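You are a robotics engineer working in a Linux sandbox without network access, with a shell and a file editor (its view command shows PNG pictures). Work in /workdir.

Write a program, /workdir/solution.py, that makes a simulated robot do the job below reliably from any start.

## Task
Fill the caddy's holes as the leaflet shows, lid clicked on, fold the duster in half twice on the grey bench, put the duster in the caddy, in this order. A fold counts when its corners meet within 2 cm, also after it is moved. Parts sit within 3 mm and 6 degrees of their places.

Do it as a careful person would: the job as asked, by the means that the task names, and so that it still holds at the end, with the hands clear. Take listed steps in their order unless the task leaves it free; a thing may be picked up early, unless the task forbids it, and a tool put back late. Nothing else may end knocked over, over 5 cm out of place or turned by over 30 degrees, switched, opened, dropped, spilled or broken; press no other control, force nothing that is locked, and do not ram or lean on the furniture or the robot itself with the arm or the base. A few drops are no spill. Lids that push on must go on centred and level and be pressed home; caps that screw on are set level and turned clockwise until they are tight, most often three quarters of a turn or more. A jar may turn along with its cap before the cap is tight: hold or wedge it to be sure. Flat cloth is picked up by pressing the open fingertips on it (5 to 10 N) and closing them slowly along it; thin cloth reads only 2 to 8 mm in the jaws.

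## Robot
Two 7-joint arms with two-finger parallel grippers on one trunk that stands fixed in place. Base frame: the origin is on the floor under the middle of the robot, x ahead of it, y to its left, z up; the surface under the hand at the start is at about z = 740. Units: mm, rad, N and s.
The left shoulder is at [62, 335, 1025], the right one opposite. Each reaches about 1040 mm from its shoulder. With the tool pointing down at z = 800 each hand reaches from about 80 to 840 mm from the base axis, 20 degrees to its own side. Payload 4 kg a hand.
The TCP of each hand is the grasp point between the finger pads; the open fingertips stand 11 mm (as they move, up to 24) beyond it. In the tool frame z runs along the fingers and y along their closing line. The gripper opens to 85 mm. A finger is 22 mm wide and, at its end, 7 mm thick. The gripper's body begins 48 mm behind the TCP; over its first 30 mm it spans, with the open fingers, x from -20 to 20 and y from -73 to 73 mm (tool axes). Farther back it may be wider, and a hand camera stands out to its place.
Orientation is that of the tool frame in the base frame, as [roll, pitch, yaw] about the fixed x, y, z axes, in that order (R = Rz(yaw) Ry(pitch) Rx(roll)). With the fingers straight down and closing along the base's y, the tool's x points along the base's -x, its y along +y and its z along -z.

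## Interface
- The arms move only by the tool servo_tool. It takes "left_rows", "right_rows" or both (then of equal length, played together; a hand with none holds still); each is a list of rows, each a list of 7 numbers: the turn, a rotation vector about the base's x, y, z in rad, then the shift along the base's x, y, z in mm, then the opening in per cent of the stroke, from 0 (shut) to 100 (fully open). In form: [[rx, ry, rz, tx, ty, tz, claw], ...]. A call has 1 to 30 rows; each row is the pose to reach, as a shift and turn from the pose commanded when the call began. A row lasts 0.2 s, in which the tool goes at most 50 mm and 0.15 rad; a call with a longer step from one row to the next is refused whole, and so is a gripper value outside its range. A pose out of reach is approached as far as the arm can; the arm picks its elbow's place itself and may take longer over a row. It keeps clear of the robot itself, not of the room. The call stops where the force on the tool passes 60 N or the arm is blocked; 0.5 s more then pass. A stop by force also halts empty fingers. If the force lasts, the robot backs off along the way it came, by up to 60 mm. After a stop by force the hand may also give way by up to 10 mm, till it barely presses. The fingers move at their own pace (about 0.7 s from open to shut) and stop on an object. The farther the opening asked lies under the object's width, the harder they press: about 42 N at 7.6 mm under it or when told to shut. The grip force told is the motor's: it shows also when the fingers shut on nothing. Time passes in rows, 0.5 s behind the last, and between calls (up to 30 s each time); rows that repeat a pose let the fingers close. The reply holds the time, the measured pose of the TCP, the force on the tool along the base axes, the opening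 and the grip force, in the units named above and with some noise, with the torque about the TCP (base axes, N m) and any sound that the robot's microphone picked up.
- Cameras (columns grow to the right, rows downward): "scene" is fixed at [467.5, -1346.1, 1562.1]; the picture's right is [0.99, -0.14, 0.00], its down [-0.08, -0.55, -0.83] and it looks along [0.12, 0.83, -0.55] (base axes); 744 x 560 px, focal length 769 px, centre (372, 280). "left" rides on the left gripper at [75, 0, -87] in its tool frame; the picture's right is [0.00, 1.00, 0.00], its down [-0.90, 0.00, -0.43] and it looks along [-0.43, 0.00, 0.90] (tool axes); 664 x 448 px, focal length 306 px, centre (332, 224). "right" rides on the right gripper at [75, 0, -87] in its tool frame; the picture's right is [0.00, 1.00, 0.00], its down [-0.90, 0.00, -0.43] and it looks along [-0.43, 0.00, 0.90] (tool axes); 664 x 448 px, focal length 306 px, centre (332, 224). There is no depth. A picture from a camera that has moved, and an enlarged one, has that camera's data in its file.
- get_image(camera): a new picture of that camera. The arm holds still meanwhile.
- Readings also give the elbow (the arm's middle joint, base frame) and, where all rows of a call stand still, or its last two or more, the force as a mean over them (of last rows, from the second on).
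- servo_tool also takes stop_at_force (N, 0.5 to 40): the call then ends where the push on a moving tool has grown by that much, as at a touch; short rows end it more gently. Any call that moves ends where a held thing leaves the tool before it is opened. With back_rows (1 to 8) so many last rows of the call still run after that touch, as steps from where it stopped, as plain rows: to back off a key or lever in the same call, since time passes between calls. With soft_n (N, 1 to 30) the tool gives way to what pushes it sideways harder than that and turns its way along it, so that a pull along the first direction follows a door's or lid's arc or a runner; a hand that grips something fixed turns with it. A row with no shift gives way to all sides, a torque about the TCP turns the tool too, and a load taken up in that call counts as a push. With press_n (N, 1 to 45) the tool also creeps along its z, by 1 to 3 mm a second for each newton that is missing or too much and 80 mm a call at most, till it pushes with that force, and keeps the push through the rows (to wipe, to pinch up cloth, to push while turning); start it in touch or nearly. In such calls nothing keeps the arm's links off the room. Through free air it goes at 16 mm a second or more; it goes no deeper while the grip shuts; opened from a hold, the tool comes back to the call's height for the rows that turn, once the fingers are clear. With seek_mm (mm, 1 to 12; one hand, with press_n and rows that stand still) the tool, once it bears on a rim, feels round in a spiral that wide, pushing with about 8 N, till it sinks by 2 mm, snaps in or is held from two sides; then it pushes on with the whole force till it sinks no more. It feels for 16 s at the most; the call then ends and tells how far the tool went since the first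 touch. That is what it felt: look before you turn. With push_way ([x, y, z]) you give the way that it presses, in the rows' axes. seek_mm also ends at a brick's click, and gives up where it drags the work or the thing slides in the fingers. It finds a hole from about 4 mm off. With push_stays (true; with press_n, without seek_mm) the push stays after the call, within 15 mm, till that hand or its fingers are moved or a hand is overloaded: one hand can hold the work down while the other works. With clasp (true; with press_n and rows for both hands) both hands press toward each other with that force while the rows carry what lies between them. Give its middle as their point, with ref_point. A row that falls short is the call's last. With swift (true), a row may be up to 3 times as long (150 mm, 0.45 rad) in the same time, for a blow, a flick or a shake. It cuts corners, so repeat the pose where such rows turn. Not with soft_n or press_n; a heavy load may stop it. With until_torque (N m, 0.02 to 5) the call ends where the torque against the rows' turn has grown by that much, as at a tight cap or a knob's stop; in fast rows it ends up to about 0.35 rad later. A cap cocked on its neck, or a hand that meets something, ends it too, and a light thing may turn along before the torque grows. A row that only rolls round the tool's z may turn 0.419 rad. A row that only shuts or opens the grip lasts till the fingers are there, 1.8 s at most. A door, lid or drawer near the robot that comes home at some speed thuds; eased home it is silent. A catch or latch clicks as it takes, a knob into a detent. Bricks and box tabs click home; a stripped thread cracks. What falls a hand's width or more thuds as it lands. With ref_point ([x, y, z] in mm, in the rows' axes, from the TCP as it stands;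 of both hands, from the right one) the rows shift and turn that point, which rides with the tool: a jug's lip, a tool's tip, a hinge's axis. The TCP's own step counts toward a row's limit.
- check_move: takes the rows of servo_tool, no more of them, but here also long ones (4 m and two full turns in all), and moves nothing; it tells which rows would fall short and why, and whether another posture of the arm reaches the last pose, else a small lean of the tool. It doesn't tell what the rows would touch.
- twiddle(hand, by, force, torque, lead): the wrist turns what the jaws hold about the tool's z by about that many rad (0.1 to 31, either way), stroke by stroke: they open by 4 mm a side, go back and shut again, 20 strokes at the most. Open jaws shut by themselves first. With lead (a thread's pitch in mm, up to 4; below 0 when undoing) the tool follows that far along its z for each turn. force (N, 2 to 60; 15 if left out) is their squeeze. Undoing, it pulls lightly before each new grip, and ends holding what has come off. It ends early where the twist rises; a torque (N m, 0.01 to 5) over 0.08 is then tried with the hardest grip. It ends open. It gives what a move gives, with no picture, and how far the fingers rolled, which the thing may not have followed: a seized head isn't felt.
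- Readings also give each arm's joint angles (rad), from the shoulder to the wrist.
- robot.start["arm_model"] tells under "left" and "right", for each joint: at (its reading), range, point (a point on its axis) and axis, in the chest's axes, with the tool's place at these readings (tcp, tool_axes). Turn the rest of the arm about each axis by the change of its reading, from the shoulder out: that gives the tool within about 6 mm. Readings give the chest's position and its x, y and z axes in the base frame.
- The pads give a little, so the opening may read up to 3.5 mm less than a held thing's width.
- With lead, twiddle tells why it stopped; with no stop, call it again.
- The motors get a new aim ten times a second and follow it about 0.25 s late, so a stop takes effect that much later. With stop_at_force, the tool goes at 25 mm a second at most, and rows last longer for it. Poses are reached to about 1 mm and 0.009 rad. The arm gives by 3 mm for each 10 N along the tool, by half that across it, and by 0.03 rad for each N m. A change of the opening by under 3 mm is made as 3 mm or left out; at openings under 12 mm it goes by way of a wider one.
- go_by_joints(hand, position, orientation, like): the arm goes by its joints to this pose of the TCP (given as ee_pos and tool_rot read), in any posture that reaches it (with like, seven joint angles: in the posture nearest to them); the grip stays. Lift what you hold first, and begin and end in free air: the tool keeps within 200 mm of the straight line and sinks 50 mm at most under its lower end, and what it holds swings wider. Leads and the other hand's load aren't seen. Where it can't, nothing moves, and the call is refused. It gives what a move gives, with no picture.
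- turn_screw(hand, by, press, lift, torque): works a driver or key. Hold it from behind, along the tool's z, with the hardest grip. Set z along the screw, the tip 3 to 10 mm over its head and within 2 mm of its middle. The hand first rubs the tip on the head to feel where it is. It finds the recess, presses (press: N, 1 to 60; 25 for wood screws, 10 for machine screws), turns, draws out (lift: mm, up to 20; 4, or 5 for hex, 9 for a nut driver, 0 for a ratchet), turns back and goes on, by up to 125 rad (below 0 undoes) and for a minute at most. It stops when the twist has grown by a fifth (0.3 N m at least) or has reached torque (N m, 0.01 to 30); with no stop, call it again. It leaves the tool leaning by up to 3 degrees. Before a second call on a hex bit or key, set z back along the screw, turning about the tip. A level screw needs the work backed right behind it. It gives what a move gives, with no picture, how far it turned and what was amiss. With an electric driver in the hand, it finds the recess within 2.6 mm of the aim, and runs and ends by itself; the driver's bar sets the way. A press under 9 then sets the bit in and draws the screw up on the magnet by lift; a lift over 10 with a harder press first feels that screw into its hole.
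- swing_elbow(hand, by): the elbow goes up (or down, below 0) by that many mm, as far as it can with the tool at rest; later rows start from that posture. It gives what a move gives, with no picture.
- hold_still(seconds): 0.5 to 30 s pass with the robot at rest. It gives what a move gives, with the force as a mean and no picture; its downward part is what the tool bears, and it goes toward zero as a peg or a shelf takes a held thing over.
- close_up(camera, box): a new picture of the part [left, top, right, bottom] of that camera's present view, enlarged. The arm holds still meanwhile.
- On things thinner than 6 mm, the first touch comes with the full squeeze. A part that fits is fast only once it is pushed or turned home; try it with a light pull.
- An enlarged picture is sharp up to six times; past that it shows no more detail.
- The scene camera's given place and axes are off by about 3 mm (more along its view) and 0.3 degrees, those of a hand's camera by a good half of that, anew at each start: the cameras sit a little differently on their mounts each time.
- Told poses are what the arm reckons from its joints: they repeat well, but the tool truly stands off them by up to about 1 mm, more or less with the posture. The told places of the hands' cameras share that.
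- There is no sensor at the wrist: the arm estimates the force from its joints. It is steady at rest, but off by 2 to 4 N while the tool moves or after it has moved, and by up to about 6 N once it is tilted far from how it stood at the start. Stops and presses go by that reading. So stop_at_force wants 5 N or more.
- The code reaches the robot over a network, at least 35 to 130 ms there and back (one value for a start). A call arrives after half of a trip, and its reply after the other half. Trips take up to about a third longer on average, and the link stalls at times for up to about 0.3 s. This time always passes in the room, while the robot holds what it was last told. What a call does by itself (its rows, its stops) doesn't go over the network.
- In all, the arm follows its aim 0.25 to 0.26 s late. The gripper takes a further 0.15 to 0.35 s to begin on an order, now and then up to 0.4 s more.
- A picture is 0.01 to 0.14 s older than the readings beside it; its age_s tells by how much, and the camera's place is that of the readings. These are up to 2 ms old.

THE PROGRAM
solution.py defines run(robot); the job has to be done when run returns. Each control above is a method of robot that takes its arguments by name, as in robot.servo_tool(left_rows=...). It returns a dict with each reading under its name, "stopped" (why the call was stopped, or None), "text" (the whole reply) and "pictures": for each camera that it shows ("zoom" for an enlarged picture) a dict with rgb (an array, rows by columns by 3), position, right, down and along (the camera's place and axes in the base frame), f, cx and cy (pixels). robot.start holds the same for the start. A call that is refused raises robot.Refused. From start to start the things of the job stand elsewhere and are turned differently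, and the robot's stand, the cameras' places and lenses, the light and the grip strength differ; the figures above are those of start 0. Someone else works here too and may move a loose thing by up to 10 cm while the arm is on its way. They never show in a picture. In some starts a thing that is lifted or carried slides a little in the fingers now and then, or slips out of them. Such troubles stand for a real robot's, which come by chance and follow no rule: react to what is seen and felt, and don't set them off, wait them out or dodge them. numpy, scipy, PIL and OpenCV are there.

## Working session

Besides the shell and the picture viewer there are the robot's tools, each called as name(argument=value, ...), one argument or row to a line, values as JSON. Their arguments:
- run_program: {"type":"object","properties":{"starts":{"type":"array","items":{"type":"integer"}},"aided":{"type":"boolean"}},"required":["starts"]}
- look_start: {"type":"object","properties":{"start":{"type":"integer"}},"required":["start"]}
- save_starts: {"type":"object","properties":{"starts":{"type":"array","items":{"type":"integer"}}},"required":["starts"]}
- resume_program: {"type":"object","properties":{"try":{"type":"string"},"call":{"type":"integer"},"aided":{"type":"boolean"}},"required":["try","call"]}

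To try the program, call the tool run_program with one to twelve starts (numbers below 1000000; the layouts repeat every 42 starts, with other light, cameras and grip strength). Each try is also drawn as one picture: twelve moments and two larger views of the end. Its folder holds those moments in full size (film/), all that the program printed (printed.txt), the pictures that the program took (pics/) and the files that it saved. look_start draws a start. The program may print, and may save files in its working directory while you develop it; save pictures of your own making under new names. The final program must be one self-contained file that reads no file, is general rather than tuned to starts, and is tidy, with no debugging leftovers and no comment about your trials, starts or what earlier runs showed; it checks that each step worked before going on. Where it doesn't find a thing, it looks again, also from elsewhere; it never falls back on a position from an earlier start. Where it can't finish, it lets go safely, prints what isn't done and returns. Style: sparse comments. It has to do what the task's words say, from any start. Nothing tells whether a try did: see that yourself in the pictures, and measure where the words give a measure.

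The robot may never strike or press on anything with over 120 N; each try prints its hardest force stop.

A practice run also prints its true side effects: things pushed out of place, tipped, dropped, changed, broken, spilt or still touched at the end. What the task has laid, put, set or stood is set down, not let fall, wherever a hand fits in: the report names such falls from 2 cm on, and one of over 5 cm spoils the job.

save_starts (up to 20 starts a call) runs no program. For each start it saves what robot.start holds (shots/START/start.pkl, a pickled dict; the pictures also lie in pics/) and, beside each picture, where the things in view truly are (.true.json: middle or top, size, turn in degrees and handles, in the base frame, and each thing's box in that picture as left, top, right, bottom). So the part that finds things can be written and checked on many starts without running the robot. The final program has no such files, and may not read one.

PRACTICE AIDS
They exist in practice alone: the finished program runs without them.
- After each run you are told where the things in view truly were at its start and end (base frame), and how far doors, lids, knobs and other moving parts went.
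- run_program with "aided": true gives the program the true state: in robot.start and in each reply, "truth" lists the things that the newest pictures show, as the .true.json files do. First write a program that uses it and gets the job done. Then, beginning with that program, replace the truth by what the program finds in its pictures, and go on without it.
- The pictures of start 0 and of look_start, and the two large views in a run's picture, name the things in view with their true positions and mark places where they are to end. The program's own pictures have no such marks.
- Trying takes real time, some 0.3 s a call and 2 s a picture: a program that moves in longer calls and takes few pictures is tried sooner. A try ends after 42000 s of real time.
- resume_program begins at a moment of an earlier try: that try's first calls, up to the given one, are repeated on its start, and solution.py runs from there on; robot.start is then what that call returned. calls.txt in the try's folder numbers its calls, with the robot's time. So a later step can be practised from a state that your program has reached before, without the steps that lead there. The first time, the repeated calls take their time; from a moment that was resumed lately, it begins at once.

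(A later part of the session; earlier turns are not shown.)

View /workdir/tmp/a.png

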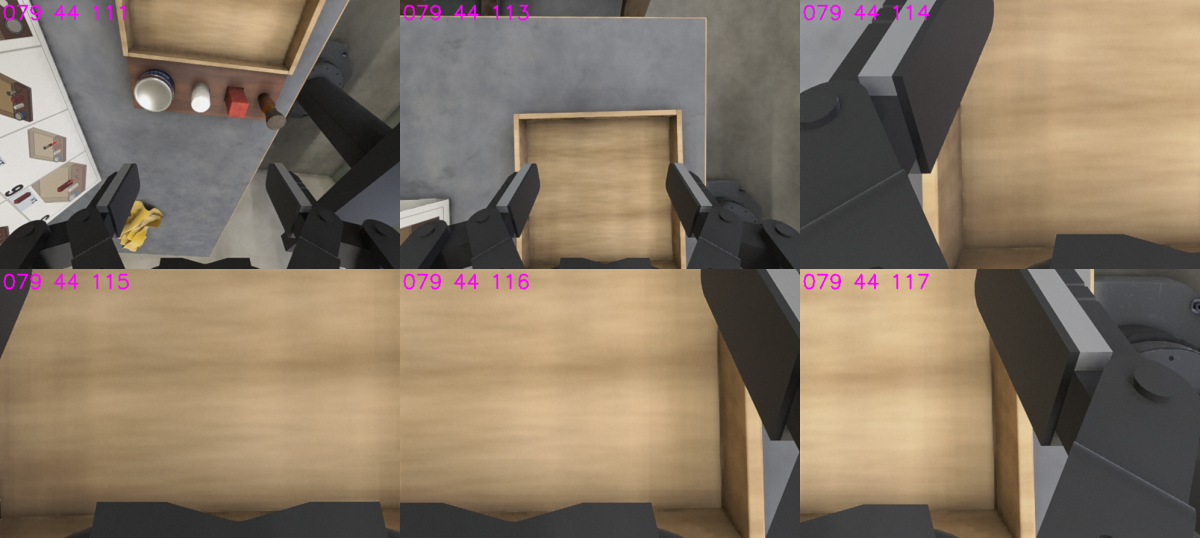

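```bash
cd /workdir && cat src/e_outline.py src/f_cloth.py
```

```text
CLOTH = 312.0
HALF = CLOTH / 2
CLOTH_Z = BENCH_Z + 1.5
Tip = collections.namedtuple("Tip", "point outward angle doubt index")


class Outline:
    """The duster's outline on the bench: anticlockwise points 2 mm apart round what all views show as yellow."""

    def __init__(self, views, middle, z=CLOTH_Z, least=3000):
        steps = np.arange(-380, 380.0)
        places = at(middle, z) + np.dstack([*np.meshgrid(steps, steps), np.zeros((len(steps),) * 2)])
        pixels = [view.project(places).astype(np.float32) for view in views]
        seen = np.array([cv2.remap(view.open, p, None, cv2.INTER_LINEAR) > 0.99 for view, p in zip(views, pixels)])
        self.masks = [view.yellow().astype(np.float32) for view in views]
        yellow = np.array([cv2.remap(mask, p, None, cv2.INTER_LINEAR) for mask, p in zip(self.masks, pixels)])
        cover = cv2.GaussianBlur(np.where(seen, yellow, 1).min(0) * seen.any(0), (0, 0), 1.5) > 0.5
        contours = cv2.findContours(cover.astype(np.uint8), cv2.RETR_EXTERNAL, cv2.CHAIN_APPROX_NONE)[0]
        if not contours or max(map(cv2.contourArea, contours)) < least:
            raise Failed("the duster is not in sight")
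        columns, rows = max(contours, key=cv2.contourArea)[::-1, 0].T
        self.views = views
        self.whole = ndimage.minimum_filter(seen.any(0), 9, mode="constant")[rows, columns].all()
        rough = ndimage.gaussian_filter1d(places[rows, columns, :2], 1.5, axis=0, mode="wrap")
        run = np.r_[0, np.cumsum(np.linalg.norm(np.diff(rough, axis=0), axis=1))]
        self.points = np.stack([np.interp(np.arange(0, run[-1], 2), run, axis) for axis in rough.T], 1)
        moments = cv2.moments(self.points.astype(np.float32))
        self.area = moments["m00"]
        self.middle = np.array([moments["m10"], moments["m01"]]) / self.area

    def arm(self, index, first, last):
        """A point, the direction and the roughness of the stretch from first to last millimetre after a point."""
        some = self.points.take(index + np.arange(first // 2, last // 2, np.sign(last - first)), 0, mode="wrap")
        _, spread, directions = np.linalg.svd(some - some.mean(0), full_matrices=False)
        return some.mean(0), directions[0] * np.sign(directions[0] @ (some[-1] - some[0])), spread[1] / math.sqrt(len(some))

    def tip(self, index):
        """A point of the outline, with the doubt that it is a flat corner: about 1 for a sure one, 3 for an even chance."""
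        point, angles = self.points[index], []
        for reach in (100, 44):
            (_, back, rough), (_, ahead, rougher) = self.arm(index, -4, -reach), self.arm(index, 4, reach)
            angles.append(((bearing(back) - bearing(ahead)) % (2 * math.pi), max(rough, rougher)))
        (wide, roughness), (angle, _) = angles
        outward = bearing(-back - ahead)
        near = self.points.take(index + np.arange(-30, 31), 0, mode="wrap")
        fringe = near[:, None] - across(np.gradient(near, axis=0).T).T[:, None] * np.arange(0.5, 8, 0.5)[:, None]
        fringe = np.dstack([fringe, np.full(fringe.shape[:2], CLOTH_Z)])
        spill = sum(sample(mask, view.project(fringe)).sum(1).mean() for mask, view in zip(self.masks, self.views))
        fan = [at(point - r * way(outward + a * angle), CLOTH_Z) for r in range(14, 60, 4) for a in np.linspace(-0.35, 0.35, 7)]
        shading = np.mean([sample(cv2.GaussianBlur(view.tones[..., 2], (0, 0), 1.2), view.project(fan)).std() for view in self.views])
        doubt = 0.8 * abs(wide - math.pi / 2) + 0.3 * abs(angle - math.pi / 2) + 0.2 * roughness + 0.25 * spill + 9 * min(shading, 0.2)
        return Tip(point, outward, angle, doubt, index)

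    def tips(self):
        before, after = (np.roll(self.points, k, 0) - self.points for k in (9, -9))
        angles = (np.arctan2(*before.T[::-1]) - np.arctan2(*after.T[::-1])) % (2 * math.pi)
        return [self.tip(i) for i in np.flatnonzero((angles < 2.5) & (angles == ndimage.minimum_filter1d(angles, 21, mode="wrap")))]

    def corner(self, near, within):
        """The point that stands out most round a corner of about this place and direction."""
        close = np.linalg.norm(self.points - near[:2], axis=1) < within + 25
        point = self.points[np.argmax(np.where(close, self.points @ way(near[2]), -math.inf))]
        if norm(point - near[:2]) > within:
            raise Failed("the duster's corner is not where it should be")
        return point

    def box(self, yaw):
        """The frame, turned nearly by yaw, and the size of the tightest rectangle."""
        yaw += wrap(math.radians(cv2.minAreaRect(self.points.astype(np.float32))[2]) - yaw, math.pi / 2)
        local = np.array(into(np.array([0, 0, yaw]), self.points))
        note("box", np.ptp(local, axis=1), self.area / np.ptp(local, axis=1).prod())
        return at(out_of(np.array([0, 0, yaw]), (local.min(1) + local.max(1)) / 2), yaw), np.ptp(local, axis=1)
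PRESS = {"press_n": 10, "push_way": [0, 0, -1]}
LIGHT_PRESS = {**PRESS, "press_n": 5}
RNG = __import__('random').Random()


def tip_pose(tip, axes, width=2.0):
    """The pose of a hand whose fingertips are at a point."""
    return tip - fingertip(width) * axes[:, 2] + (8 * abs(axes[2, 0]) + (width / 2 + 6) * abs(axes[2, 1])) * UP, axes


def gap(balls, others):
    return float((np.linalg.norm(balls[:, None, :3] - others[:, :3], axis=2) - others[:, 3] - balls[:, 3:]).min())


def posed_arm(hand, pos, axes, width, joints=None):
    joints = plain_posture(hand, pos, axes) if joints is None else joints
    return np.r_[placed(hand_balls(width), pos, axes), forearm_balls(hand, joints)]


def moved(spot, start, goal):
    """Where a spot (x, y, yaw) gets to as it rides with a frame from start to goal."""
    return at(out_of(goal, into(start, spot)), spot[2] + goal[2] - start[2])


def ahead(frame, by):
    return frame + at(by * way(frame[2]), 0)


def corners_of(edge, length):
    """The corners at the right and at the left end of an edge."""
    return [at(out_of(edge, (0, side * length / 2)), edge[2] + side * math.pi / 4) for side in (-1, 1)]


def corner_spot(tip, edge):
    """Where to pinch a corner so that the ridge runs along the held edge."""
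    side = math.copysign(math.pi / 4, wrap(tip.outward - edge))
    return at(tip.point - 39 * way(tip.outward - side) - 22 * way(tip.outward + side), tip.outward + side)


def carrying(hand, spot, height, tilt=0.0):
    """The cost and the pose of the easy way nearest to a tilt to have the fingertips over a spot (x, y, heading)."""
    outward = unit(spot[:2] - SHOULDER[hand][:2])
    poses = [(abs(lean), tip_pose(at(spot, BENCH_Z + height), leaning(spot[2], tilt + lean * outward))) for lean in np.arange(-4, 12) / 10]
    return cheapest([(lean + 2 * strain(hand, *pose) ** 6, pose) for lean, pose in poses])


def splay(spots, hand, more):
    """The lean that keeps a hand off the other one."""
    inward = spots.get(OTHER[hand], spots[hand])[:2] - spots[hand][:2]
    return unit(inward) * max(0.0, 240 - norm(inward)) / 420 + more * unit(unit(inward) - [0, SIDE[hand]])


class Hands:
    """Pinches cloth up, carries it and lets it go. A spot is x, y and the heading of a hand."""

    def __init__(self, place):
        self.place, self.rig = place, place.rig
        self.opening = 60.0

    def tip(self, hand):
        return self.rig.pos(hand) + fingertip(self.rig.width(hand)) * self.rig.axes(hand)[:, 2]

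    def fault(self, routes, width):
        """By how much the arms would miss their room or their reach on these routes."""
        rig, tracks = self.rig, {hand: [] for hand in routes}
        for legs in zip(*(rig.legs(hand, goals) for hand, goals in routes.items())):
            count = max(2 + int(length / 35 + angle / 0.25) for _, length, angle in legs)
            for hand, (pose, _, _) in zip(routes, legs):
                tracks[hand] += map(pose, np.linspace(0, 1, count)[1:])
        arms, worst = {hand: itertools.repeat(self.place.arm_balls(hand)) for hand in HANDS}, 0.0
        for hand, poses in tracks.items():
            postures = rehearse(hand, rig.joints(hand), poses)
            arms[hand] = [posed_arm(hand, *pose, width, joints) for pose, joints in zip(poses, postures)]
            worst = max(worst, 2 - self.place.clearance(np.concatenate(arms[hand])), 60 * (max(map(joint_strain, postures)) - 1.3))
            worst > 0 and note("FAULT", hand, self.place.clearance(np.concatenate(arms[hand])), max(postures, key=joint_strain), int(np.argmax(list(map(joint_strain, postures)))), len(postures))
        min(map(gap, arms["left"], arms["right"])) < 12 and note("FAULT gap", min(map(gap, arms["left"], arms["right"])), np.argmin(list(map(gap, arms["left"], arms["right"]))), len(poses))
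        return max(worst, 12 - min(map(gap, arms["left"], arms["right"])))

    def approaches(self, poses):
        """Routes for both hands to their poses: straight, or with one hand coming in last from its own side."""
        yield {hand: [pose] for hand, pose in poses.items()}
        for share, late in itertools.product((0.3, 0.7), HANDS):
            pos, axes = poses[late]
            aside = pos + share * (PARK[late][0] - pos)
            swing = wrap(bearing(aside - SHOULDER[late]) - bearing(pos - SHOULDER[late]))
            yield {late: [(aside, turn(swing * UP) @ axes), poses[late]], OTHER[late]: [poses[OTHER[late]]] * 2}

    def go(self, poses, claw):
        """Brings both empty hands to their poses."""
        rig = self.rig
        for allowed in (0, 6):
            for hand in HANDS:
                self.place.straighten(hand, 25 - 3 * allowed)
            routes = next((one for one in self.approaches(poses) if self.fault(one, claw) <= allowed), None)
            if routes:
                rig.follow(routes, dict.fromkeys(HANDS, claw))
                if all(rig.is_at(hand, *poses[hand]) for hand in HANDS):
                    return
            self.withdraw()
        raise Failed("the hands did not reach their places")

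    def withdraw(self):
        """Takes the hands away from each other and parks them."""
        for hand in sorted(HANDS, key=lambda hand: self.fault({hand: [PARK[hand]]}, STROKE)):
            route = {hand: [(0.6 * self.rig.pos(hand) + 0.4 * PARK[hand][0], None)]}
            if self.fault(route, self.rig.width(hand)) <= 8:
                self.rig.follow(route)
            self.place.park(hand)

    def stances(self, hand, spot, heading):
        """The ways to set a hand's fingertips on a spot, as (cost, axes, balls)."""
        found = []
        for pitch in (0, 0.1, -0.1, 0.2, -0.2, 0.4, -0.4, 0.6, -0.6, 0.8):
            pos, axes = tip_pose(at(spot, BENCH_Z), leaning(heading, pitch * way(spot[2])), self.opening)
            effort = max(strain(hand, pos, axes), strain(hand, pos + 70 * UP, axes))
            if effort < 1:
                balls = posed_arm(hand, pos, axes, self.opening)
                room = self.place.clearance(balls)
                balls[-4:, 3] += (15, 28, 35, 35)  # the elbow may sag
                if room > 4:
                    found.append((1.5 * effort ** 2 + max(2 * pitch, -5 * pitch) + max(0, 15 - room) / 6, axes, balls))
        return found

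    def plan(self, spots, ends):
        """The cost and the (spot, axes) of the best pinches at these spots, or half a turn from them, that can be taken to the ends."""
        choices = []
        for hand, spot in spots.items():
            choices.append([])
            for swing in ([0, 0, 0], [0, 0, math.pi]):
                roll = wrap(spot[2] + swing[2] - bearing(spot[:2] - SHOULDER[hand][:2]))
                last = roll + ends[hand][2] - spot[2] - wrap(bearing(ends[hand] - SHOULDER[hand]) - bearing(spot - SHOULDER[hand]))
                stances = self.stances(hand, spot, spot[2] + swing[2]) if abs(last) < 2.3 else []
                later = carrying(hand, ends[hand] + swing, 0)[0] if stances else math.inf
                if later < 2.5:
                    choices[-1] += [(cost + later + 0.2 * (abs(roll) + abs(last)), spot + swing, *rest) for cost, *rest in stances]
        for chosen in sorted(itertools.product(*choices), key=lambda some: sum(option[0] for option in some)):
            if len(chosen) == 1 or gap(chosen[0][3], chosen[1][3]) > 18:
                return sum(option[0] for option in chosen), {hand: option[1:3] for hand, option in zip(spots, chosen)}
        return math.inf, None

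    def over(self, plan, height):
        return {hand: tip_pose(at(spot, BENCH_Z + height), axes, self.opening) for hand, (spot, axes) in plan.items()}

    def stroke(self, shifts, opening, rows, **options):
        """Moves the fingertips evenly along the bench while the jaws go to an opening."""
        rig = self.rig
        rig.play({hand: [(rig.pos(hand) + t * at(shift, 0), rig.axes(hand), rig.claw[hand] + t * (opening - rig.claw[hand]))
                         for t in np.minimum(np.arange(1, rows + 2) / rows, 1)] for hand, shift in shifts.items()}, **options)

    def lift(self, hands, by=70, speed=120):
        self.rig.follow({hand: [(self.rig.pos(hand) + by * UP, None)] for hand in hands}, speed=speed)

    def touch(self, plan, thickness, press):
        for height, speed in ((thickness + 6, 80), (thickness, 14)):
            self.rig.follow({hand: [pose] for hand, pose in self.over(plan, height).items()}, speed=speed)
        self.rig.jaws(dict.fromkeys(plan, self.opening), 1, **press)

    def pinch(self, plan, shifts):
        """Presses the open fingertips on their spots, shuts them along the bench and lifts what they have gathered."""
        rig = self.rig
        self.touch(plan, 1, PRESS)
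        self.stroke(shifts, 0, 11, **PRESS)
        for _ in range(2):
            stuck = {hand: rig.width(hand) for hand in plan if rig.width(hand) > 20}
            if stuck:
                rig.claw.update(stuck)
                rig.jaws(dict.fromkeys(stuck, 0), 7, **PRESS)
        before = [rig.width(h) for h in plan]
        self.lift(plan, 40, 60)
        note("pinched", before, [rig.width(h) for h in plan], [round(float(rig.axes(h)[2, 0]), 1) for h in plan])
        self.check_hold(plan)
        if max(map(rig.width, plan)) > 12:
            raise Failed("the jaws jammed on the duster")

    def check_hold(self, hands):
        if min(map(self.rig.width, hands)) < 0.5:
            raise Failed("the duster is not in the jaws")

    def sweep(self, stops, speed=130, tilt=0.0, **options):
        """Carries the cloth through stops, each a height and the spots of the holding hands."""
        for more in (0, 0.15, 0.3, 0.5):
            routes = {hand: [carrying(hand, spots[hand], height, tilt + splay(spots, hand, more))[1] for height, spots in stops]
                      for hand in stops[0][1]}
            if self.fault(routes, 2) <= 10 * more:
                break
        else:
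            raise Failed("the arms have no room to carry the duster")
        self.rig.follow(routes, speed=speed, **options)
        self.check_hold(routes)
        if not options and not all(self.rig.is_at(hand, *poses[-1], 12) for hand, poses in routes.items()):
            raise Failed("the hands did not reach their places")

    def release(self, hands, direction, depth, rise=4):
        """Lets a held edge slide off the leading fingers and wipes it down with the others."""
        steps = (0, 0), (0, 0), (0, 1), (3, 4), (depth + 15, rise), (depth + 20, 80)
        routes = {hand: [(self.rig.pos(hand) + at(forward * direction, up), None) for forward, up in steps] for hand in hands}
        self.rig.follow(routes, dict.fromkeys(hands, 26), 40)

    def span(self):
        return norm(self.tip("left") - self.tip("right"))

    def let_go(self, middle):
        """Sets down whatever the hands hold of the duster round a place."""
        rig = self.rig
        shut = [hand for hand in HANDS if rig.claw[hand] < 5]
        full = [hand for hand in shut if rig.width(hand) > 0.5]
        held = np.mean([self.tip(hand) for hand in full], 0) if full else at(middle, BENCH_Z)
        if held[2] > BENCH_Z + 60:
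            for share, height in ((1, 25), (0.6, 60), (0.3, 60), (1, 200)):
                spots = {hand: at(self.tip(hand)[:2] + share * (middle - held[:2]), split_axes(rig.axes(hand))[0]) for hand in shut}
                routes = {hand: [carrying(hand, spots[hand], h)[1] for h in (held[2] - BENCH_Z, height)] for hand in shut}
                if self.fault(routes, 50) <= 8:
                    rig.follow(routes, speed=120)
                    break
        if shut:
            rig.jaws(dict.fromkeys(shut, 50), 3)
        rig.follow({hand: [(at(rig.pos(hand), max(rig.pos(hand)[2], 870)), None)] for hand in HANDS})
```

```bash
cd /workdir && cat src/g_brink.py
```

```text
INSET = 14.0
OVERHANG = 16.0
DEPTH = 16.0
CORNER_OVERHANG = 26.0
CORNER_DEPTH = 26.0
QUARTER = np.array([0, 0, math.pi / 2])
FORWARD = np.array([1.0, 0.0])
Lane = collections.namedtuple("Lane", "cost y width tilt upright")


def rolled(axes, angle):
    """A tool orientation with its fingertips swung away from the robot."""
    return turn([0, -angle, 0]) @ axes


class Brink:
    """Work at the bench's front edge, where a finger gets under all layers of the cloth that stands out over it.

    A step is the forward shift and the height of the nearer fingertip from a hand's point, and the hand's tilt.
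    """

    def __init__(self, hands):
        self.hands, self.place, self.rig = hands, hands.place, hands.rig
        bench = self.place.bench
        self.x = bench[0] - BENCH_HALF[0] + bench[1] * bench[2]
        self.upright, self.points, self.insets = {}, {}, {}
        self.wide, self.narrow = (cheapest(self.lanes(width)) for width in (CLOTH, HALF))
        self.lane = self.narrow

    def sight_rim(self, views):
        """Takes the edge's exact place from the light rim along it."""
        xs, found = self.place.bench[0] - BENCH_HALF[0] + np.arange(-14, 20, 0.25), []
        for view in views:
            pixels = view.project(lattice(xs, np.arange(-200, 260, 10), [BENCH_Z]).reshape(len(xs), -1, 3))
            tones = sample(view.tones, pixels)[:, (sample(view.open, pixels) > 0.9).all(0)]
            if tones.shape[1] > 15:
                light = np.median(tones[..., 0] + tones[..., 2], 1)
                ridge = light[12:-12] - np.maximum(light[:-24], light[24:])
                found += [xs[12 + ridge.argmax()] - 3.5] * bool(ridge.max() > 0.08)
        if len(found) == len(views):
            self.x = np.mean(found)

    def pose(self, hand, step, width=2.0):
        forward, height, tilt = step
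        axes = rolled(self.upright[hand], tilt)
        tip = at(self.points[hand] + forward * FORWARD, BENCH_Z + height)
        return tip + width / 2 * rolled(np.eye(3), tilt)[:, 0] - fingertip(width) * axes[:, 2], axes

    def effort(self, hand, point, upright, step):
        """The cost of a step for a hand that stands so at this point, and the balls that it fills."""
        self.points, self.upright = {hand: np.array(point)}, {hand: upright}
        pose = self.pose(hand, step)
        worst, balls = strain(hand, *pose), placed(hand_balls(70), *pose)
        return 50 * worst if worst > 1.1 else worst ** 4 + max(0, 15 - self.place.clearance(balls)) / 4, balls

    def lanes(self, width):
        """The places along the edge where both hands can take cloth of this width; cameras face inward where they fit."""
        for y, tilt in itertools.product(np.arange(-160, 241, 20), (0.5, 0.45, 0.4, 0.35)):
            room = self.place.room_on_bench(lattice(np.linspace(40, CLOTH - 10, 7), np.linspace(-width, width, 5) / 2) + [self.x, y]).min()
            cost = 12 * (0.5 - tilt) + abs(y) / 300 + (max(0, (35 if width == HALF else 15) - room) / 18) ** 2
            options = {hand: [] for hand in HANDS}
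            for hand, wrist in itertools.product(HANDS, np.arange(-176, 600, 12)) if cost < 6 else ():
                tip = y + (width / 2 - INSET) * SIDE[hand]
                if abs(tip - wrist * SIDE[hand]) < 200:
                    slant = math.asin((tip - wrist * SIDE[hand]) / (WRIST_TO_TCP + fingertip(2)))
                    upright = leaning(SIDE[hand] * math.copysign(math.pi / 2, 200 - width), (0, slant))
                    effort, balls = self.effort(hand, (self.x, tip), upright, (-7, 5, tilt))
                    options[hand] += [(effort + abs(slant) + 5 * slant ** 2, upright, balls)] * bool(effort < 4)
            for left, right in sorted(itertools.product(*options.values()), key=lambda pair: pair[0][0] + pair[1][0]):
                if gap(left[2], right[2]) > (14 if width == CLOTH else -5):
                    yield Lane(cost + left[0] + right[0], y, width, tilt, {"left": left[1], "right": right[1]})
                    break

    def splayed(self, span):
        """The upright stances in which the hands keep off each other with their fingertips so far apart."""
        return {hand: turn([-SIDE[hand] * max(0, 126 - span) / 500, 0, 0]) @ axes for hand, axes in self.lane.upright.items()}

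    def pair_up(self, span=None):
        span = span or self.lane.width - 2 * INSET
        self.upright = self.splayed(span)
        self.points = {hand: np.array([self.x, self.lane.y + span / 2 * SIDE[hand]]) for hand in HANDS}

    def go(self, *steps, width=0.0, speed=70):
        routes = {hand: [self.pose(hand, step, max(width, 2)) for step in steps] for hand in self.points}
        self.rig.follow(routes, dict.fromkeys(routes, width), speed)
        if not all(self.rig.is_at(hand, *poses[-1], 12) for hand, poses in routes.items()):
            raise Failed("the hands did not reach their places")

    def easy(self, forward, height, tilt):
        """The step with the tilt nearest to this one that the arms reach with ease."""
        def cost(step):
            return abs(step[2] - tilt) + 2 * max(strain(hand, *self.pose(hand, step)) for hand in self.points) ** 6
        return min(((forward, height, other) for other in np.arange(-0.6, 0.61, 0.05)), key=cost)

    def face_to_face(self):
        """Brings the hands over the wide lane with their elbows out."""
        self.lane = self.wide
        self.pair_up()
        step = self.easy(40, 110, 0.2)
        self.hands.go({hand: (self.pose(hand, step)[0], tool_axes(-SIDE[hand])) for hand in HANDS}, 4)
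        self.go(step, width=4, speed=185)
        for hand in HANDS:
            self.rig.unwind(hand, *self.pose(hand, step), plain_posture(hand, *self.pose(hand, step), 0.45))

    @contextlib.contextmanager
    def side_by_side(self):
        """Has the hands over the narrow lane with their wrists bent backward, which lets them tilt both ways there."""
        rig, self.lane = self.rig, self.narrow
        apart = {hand: (at((430, 230 * SIDE[hand]), 960), leaning(SIDE[hand] * math.pi / 2, 0.15 * FORWARD)) for hand in HANDS}
        self.hands.go({hand: (pos, tool_axes(0.0)) for hand, (pos, _) in apart.items()}, 4)
        try:
            for hand, pose in apart.items():
                rig.unwind(hand, *pose, backhand_posture(hand, *pose, np.interp(self.x, (265, 365), (0.8, 0.55))))
            self.pair_up()
            self.go(self.easy(40, 110, 0.2), width=4, speed=185)
            yield
        finally:
            if rig.claw["left"] == 0:
                with contextlib.suppress(Failed):
                    self.pair_up()
                    self.go(self.easy(60, 120, 0.2), self.easy(200, 30, 0))
                rig.jaws(dict.fromkeys(HANDS, 40), 3)
            rig.follow({hand: [(at(rig.pos(hand), max(rig.pos(hand)[2], 860)), None), pose] for hand, pose in apart.items()})
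            for hand, (pos, _) in apart.items():
                rig.unwind(hand, pos, tool_axes(0.0))

    def draw(self, corners, inset, overhang, stretch=0.0):
        """Slides the cloth with the shut fingertips until these corners of it stand out over the edge."""
        rig, line = self.rig, corners["left"] - corners["right"]
        start = np.array([*np.mean(list(corners.values()), 0), wrap(bearing(line) - math.pi / 2), norm(line)])
        goal = np.array([self.x - overhang, self.lane.y, 0, np.clip(self.lane.width - 4, norm(line), norm(line) + stretch)])

        def poses(frame, height):
            spin, reach = turn(frame[2] * UP), frame[3] / 2 - 16
            return {hand: tip_pose(at(out_of(frame, (inset, reach * SIDE[hand])), BENCH_Z + height), spin @ rolled(axes, 0.15))
                    for hand, axes in self.splayed(2 * reach).items()}
        rig.follow({hand: [(at(rig.pos(hand), max(rig.pos(hand)[2], pos[2])), None), (pos, axes)]
                    for hand, (pos, axes) in poses(start, 45).items()}, dict.fromkeys(HANDS, 4))
        for height, speed in ((12, 80), (4, 14)):
            rig.follow({hand: [pose] for hand, pose in poses(start, height).items()}, speed=speed)
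        rig.jaws(dict.fromkeys(HANDS, 4), **LIGHT_PRESS)
        sunk = {hand: rig.pos(hand)[2] - pos[2] for hand, (pos, _) in poses(start, 4).items()}
        rows = [poses(start + t * (goal - start), 4) for t in [*eased(3 + int(norm((goal - start) * [1, 1, 250, 1]) / 9)), 1]]
        rig.play({hand: [(row[hand][0] + sunk[hand] * UP, row[hand][1], 4) for row in rows] for hand in HANDS}, **LIGHT_PRESS)
        self.hands.lift(HANDS, 40)

    def sight(self, hand, point, z, radius=70):
        return Outline([self.rig.peer(hand, at(point, z), radius)], point[:2], z, 300)

    def scoop(self, depth, path, tilt):
        """Raises the overhanging edge at the hands' points with the nearer fingers and shuts the others on it.

        The path gives the heights and the forward shifts of the place on the pads, so deep in the jaws, that meets the edge.
        """
        droop, rise = -path[0][0], path[0][-1]
        width = min(STROKE, (depth + droop + 4) / math.sin(tilt))
        forward, low = depth * math.sin(tilt), -depth * math.cos(tilt)
        self.go((forward - 22, 25, tilt), (forward - 14, low - droop / 2, tilt), (forward - 2, low - droop, tilt), width=width)
        rows = [((forward + np.interp(h, *path), low + h, tilt), width, width) for h in np.linspace(-droop, rise, 12)]
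        (forward, height, _), count = rows[-1][0], int(width / 3.3)
        for row in range(count + 3):
            asked, now = np.interp((row + 1, row - 0.5), (0, count), (width, 0))
            rows.append(((forward + max(0, 5 - now / 2), height + max(0, 3 - now / 4), tilt), max(now, 2), asked))
        for some in (rows[:12], rows[12:]):
            self.rig.play({hand: [(*self.pose(hand, step, now), asked) for step, now, asked in some] for hand in self.points})
        if max(map(self.rig.width, self.points)) > 8:
            self.rig.jaws(dict.fromkeys(self.points, 0), 4)
        note("scooped", list(map(self.rig.width, self.points)))
        if not all(0.5 < self.rig.width(hand) < 8 for hand in self.points):
            self.go((forward + 6, height, tilt), width=30)
            self.go((-14, height - 10, tilt), (-20, height + 30, tilt), width=width)
            raise Failed("the duster's edge did not come into the jaws")

    def overhang(self, outline, y):
        """The outermost point of the cloth in the way of a finger at y."""
        return np.array([outline.points[np.abs(outline.points[:, 1] - y) < 9, 0].min(initial=self.x + 30), y])

    def end_corners(self, x):
        return dict(zip(HANDS, corners_of(np.array([x, self.lane.y, math.pi]), self.lane.width - 4)))

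    def draw_back(self, inset, overhang=OVERHANG):
        """Slides overhanging cloth back onto the bench, pressing so far in from its edge."""
        self.draw({hand: corner[:2] for hand, corner in self.end_corners(self.x - overhang).items()}, inset, -35)

    def take_edge(self, corners, length, fold_side=None):
        """Draws two corners of the cloth out over the edge and takes them by their faces, keeping off the bulge of a fold."""
        self.insets = {hand: 40.0 if hand == fold_side else INSET + 2 for hand in HANDS}
        try:
            for _ in range(2):
                self.draw(corners, 50, OVERHANG, 30)
                cnote(self, "drawn")
                self.pair_up()
                self.go((-35, 25, self.lane.tilt), width=70, speed=120)
                for hand, corner in self.end_corners(self.x - OVERHANG).items():
                    outline = self.sight(hand, corner, CLOTH_Z)
                    corners[hand] = outline.corner(corner, 40)
                    self.points[hand] = self.overhang(outline, corners[hand][1] - self.insets[hand] * SIDE[hand])
                note("near", self.x, *self.points.values())
                if all(x < self.x - 9 for x, _ in self.points.values()):
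                    break
            else:
                raise Failed("the duster does not stand out over the edge")
            self.points = {hand: np.array([min(x, self.x - 11), y]) for hand, (x, y) in self.points.items()}
            span = self.points["left"][1] - self.points["right"][1]
            self.upright = self.splayed(span)
            self.scoop(DEPTH, ((-14, 0, 14, 18), (-2, 0, 1, 4)), self.lane.tilt)
        except Failed:
            self.draw_back(length - 60)
            raise
        self.pair_up(span)
        self.go((-5, 80, 0.3), (-20, 180, 0.05), (30, 155, 0), speed=90)
        self.hands.check_hold(HANDS)
        cnote(self, "high")

    def lay_on(self, length, leader):
        """Lays the held end of a strip on its other end, the leading hand's corner most exactly."""
        span, far = self.points["left"][1] - self.points["right"][1], np.array([self.x + length - 140, self.lane.y, 0])
        corners = {hand: self.sight(hand, corner, CLOTH_Z, 90).corner(corner, 55) for hand, corner in zip(HANDS[::-1], corners_of(far, HALF))}
        note("far", *corners.values())
        side = corners[leader][1] - (self.insets[leader] - 3) * SIDE[leader]
        self.points = {hand: np.array([corners[hand][0] - DEPTH - 11, side + (hand != leader) * span * SIDE[hand]]) for hand in HANDS}
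        tilt = self.easy(25, 40, -0.6)[2]
        self.go(self.easy(-65, 110, -0.3), (-20, 55, tilt), (0, 20, tilt))
        dev_held(self.hands)
        self.hands.release(HANDS, FORWARD, DEPTH)

    def present(self, corner):
        """Turns the packet under the open fingertips until this corner of it stands out over the edge."""
        rig, hands = self.rig, self.hands
        start = ahead(corner, -92)
        goal = np.array([self.x - CORNER_OVERHANG + 92, self.narrow.y, start[2] + wrap(math.pi - start[2])])
        hands.opening = STROKE
        plan = cheapest([hands.plan({hand: start + QUARTER}, {hand: goal + QUARTER}) for hand in HANDS])[1]
        if plan is None:
            raise Failed("no hand gets at the duster")
        (hand, (spot, axes)), = plan.items()
        hands.go({**PARK, **hands.over(plan, 70)}, STROKE)
        hands.touch(plan, 4, LIGHT_PRESS)
        offset, turned = rig.pos(hand) - at(start, 0), goal + [45, 0, 0]
        rows = [start + t * (turned - start) for t in eased(30)] + [turned + t * (goal - turned) for t in [*eased(8), 1]]
        spins = [turn((row[2] - start[2]) * UP) for row in rows]
        rig.play({hand: [(at(row, 0) + spin @ offset, spin @ axes, STROKE) for row, spin in zip(rows, spins)]}, **LIGHT_PRESS)
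        hands.lift([hand], 120)

    def take_corner(self, hand, slant):
        """Takes the overhanging corner of the packet, all layers of it, and lifts it until the packet hangs."""
        self.upright = {hand: leaning(-SIDE[hand] * math.pi / 2, (0, slant))}
        self.points = {hand: np.array([self.x - CORNER_OVERHANG, self.narrow.y])}
        high = self.pose(hand, (30, 150, 0.5), STROKE)
        self.place.park(OTHER[hand])
        self.rig.unwind(hand, *high, plain_posture(hand, *high, 0.3))
        self.go((-15, 35, 0.5), width=STROKE, speed=120)
        outline = self.sight(hand, self.points[hand] + 20 * FORWARD, CLOTH_Z + 1, 90)
        near = outline.points[np.linalg.norm(outline.points - self.points[hand], axis=1) < 60]
        if abs(near[:, 0].min(initial=self.x) - self.x + CORNER_OVERHANG) > 12:
            raise Failed("the duster does not stand out over the edge")
        self.points[hand] = np.array([near[:, 0].min(), ((near @ [-1, 1]).max() - (near @ [-1, -1]).max()) / 2])
        note("corner", self.x, self.points[hand])
        self.scoop(CORNER_DEPTH, ((-16, 0, 20, 36), (-2, 0, 2, 9)), 0.5)
        dev_held(self.hands)
        self.points[hand][0] = self.x
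        self.go((15, 80, 0.3), self.easy(70, 170, 0.1), self.easy(110, 270, 0), speed=90)
        self.hands.check_hold([hand])
```

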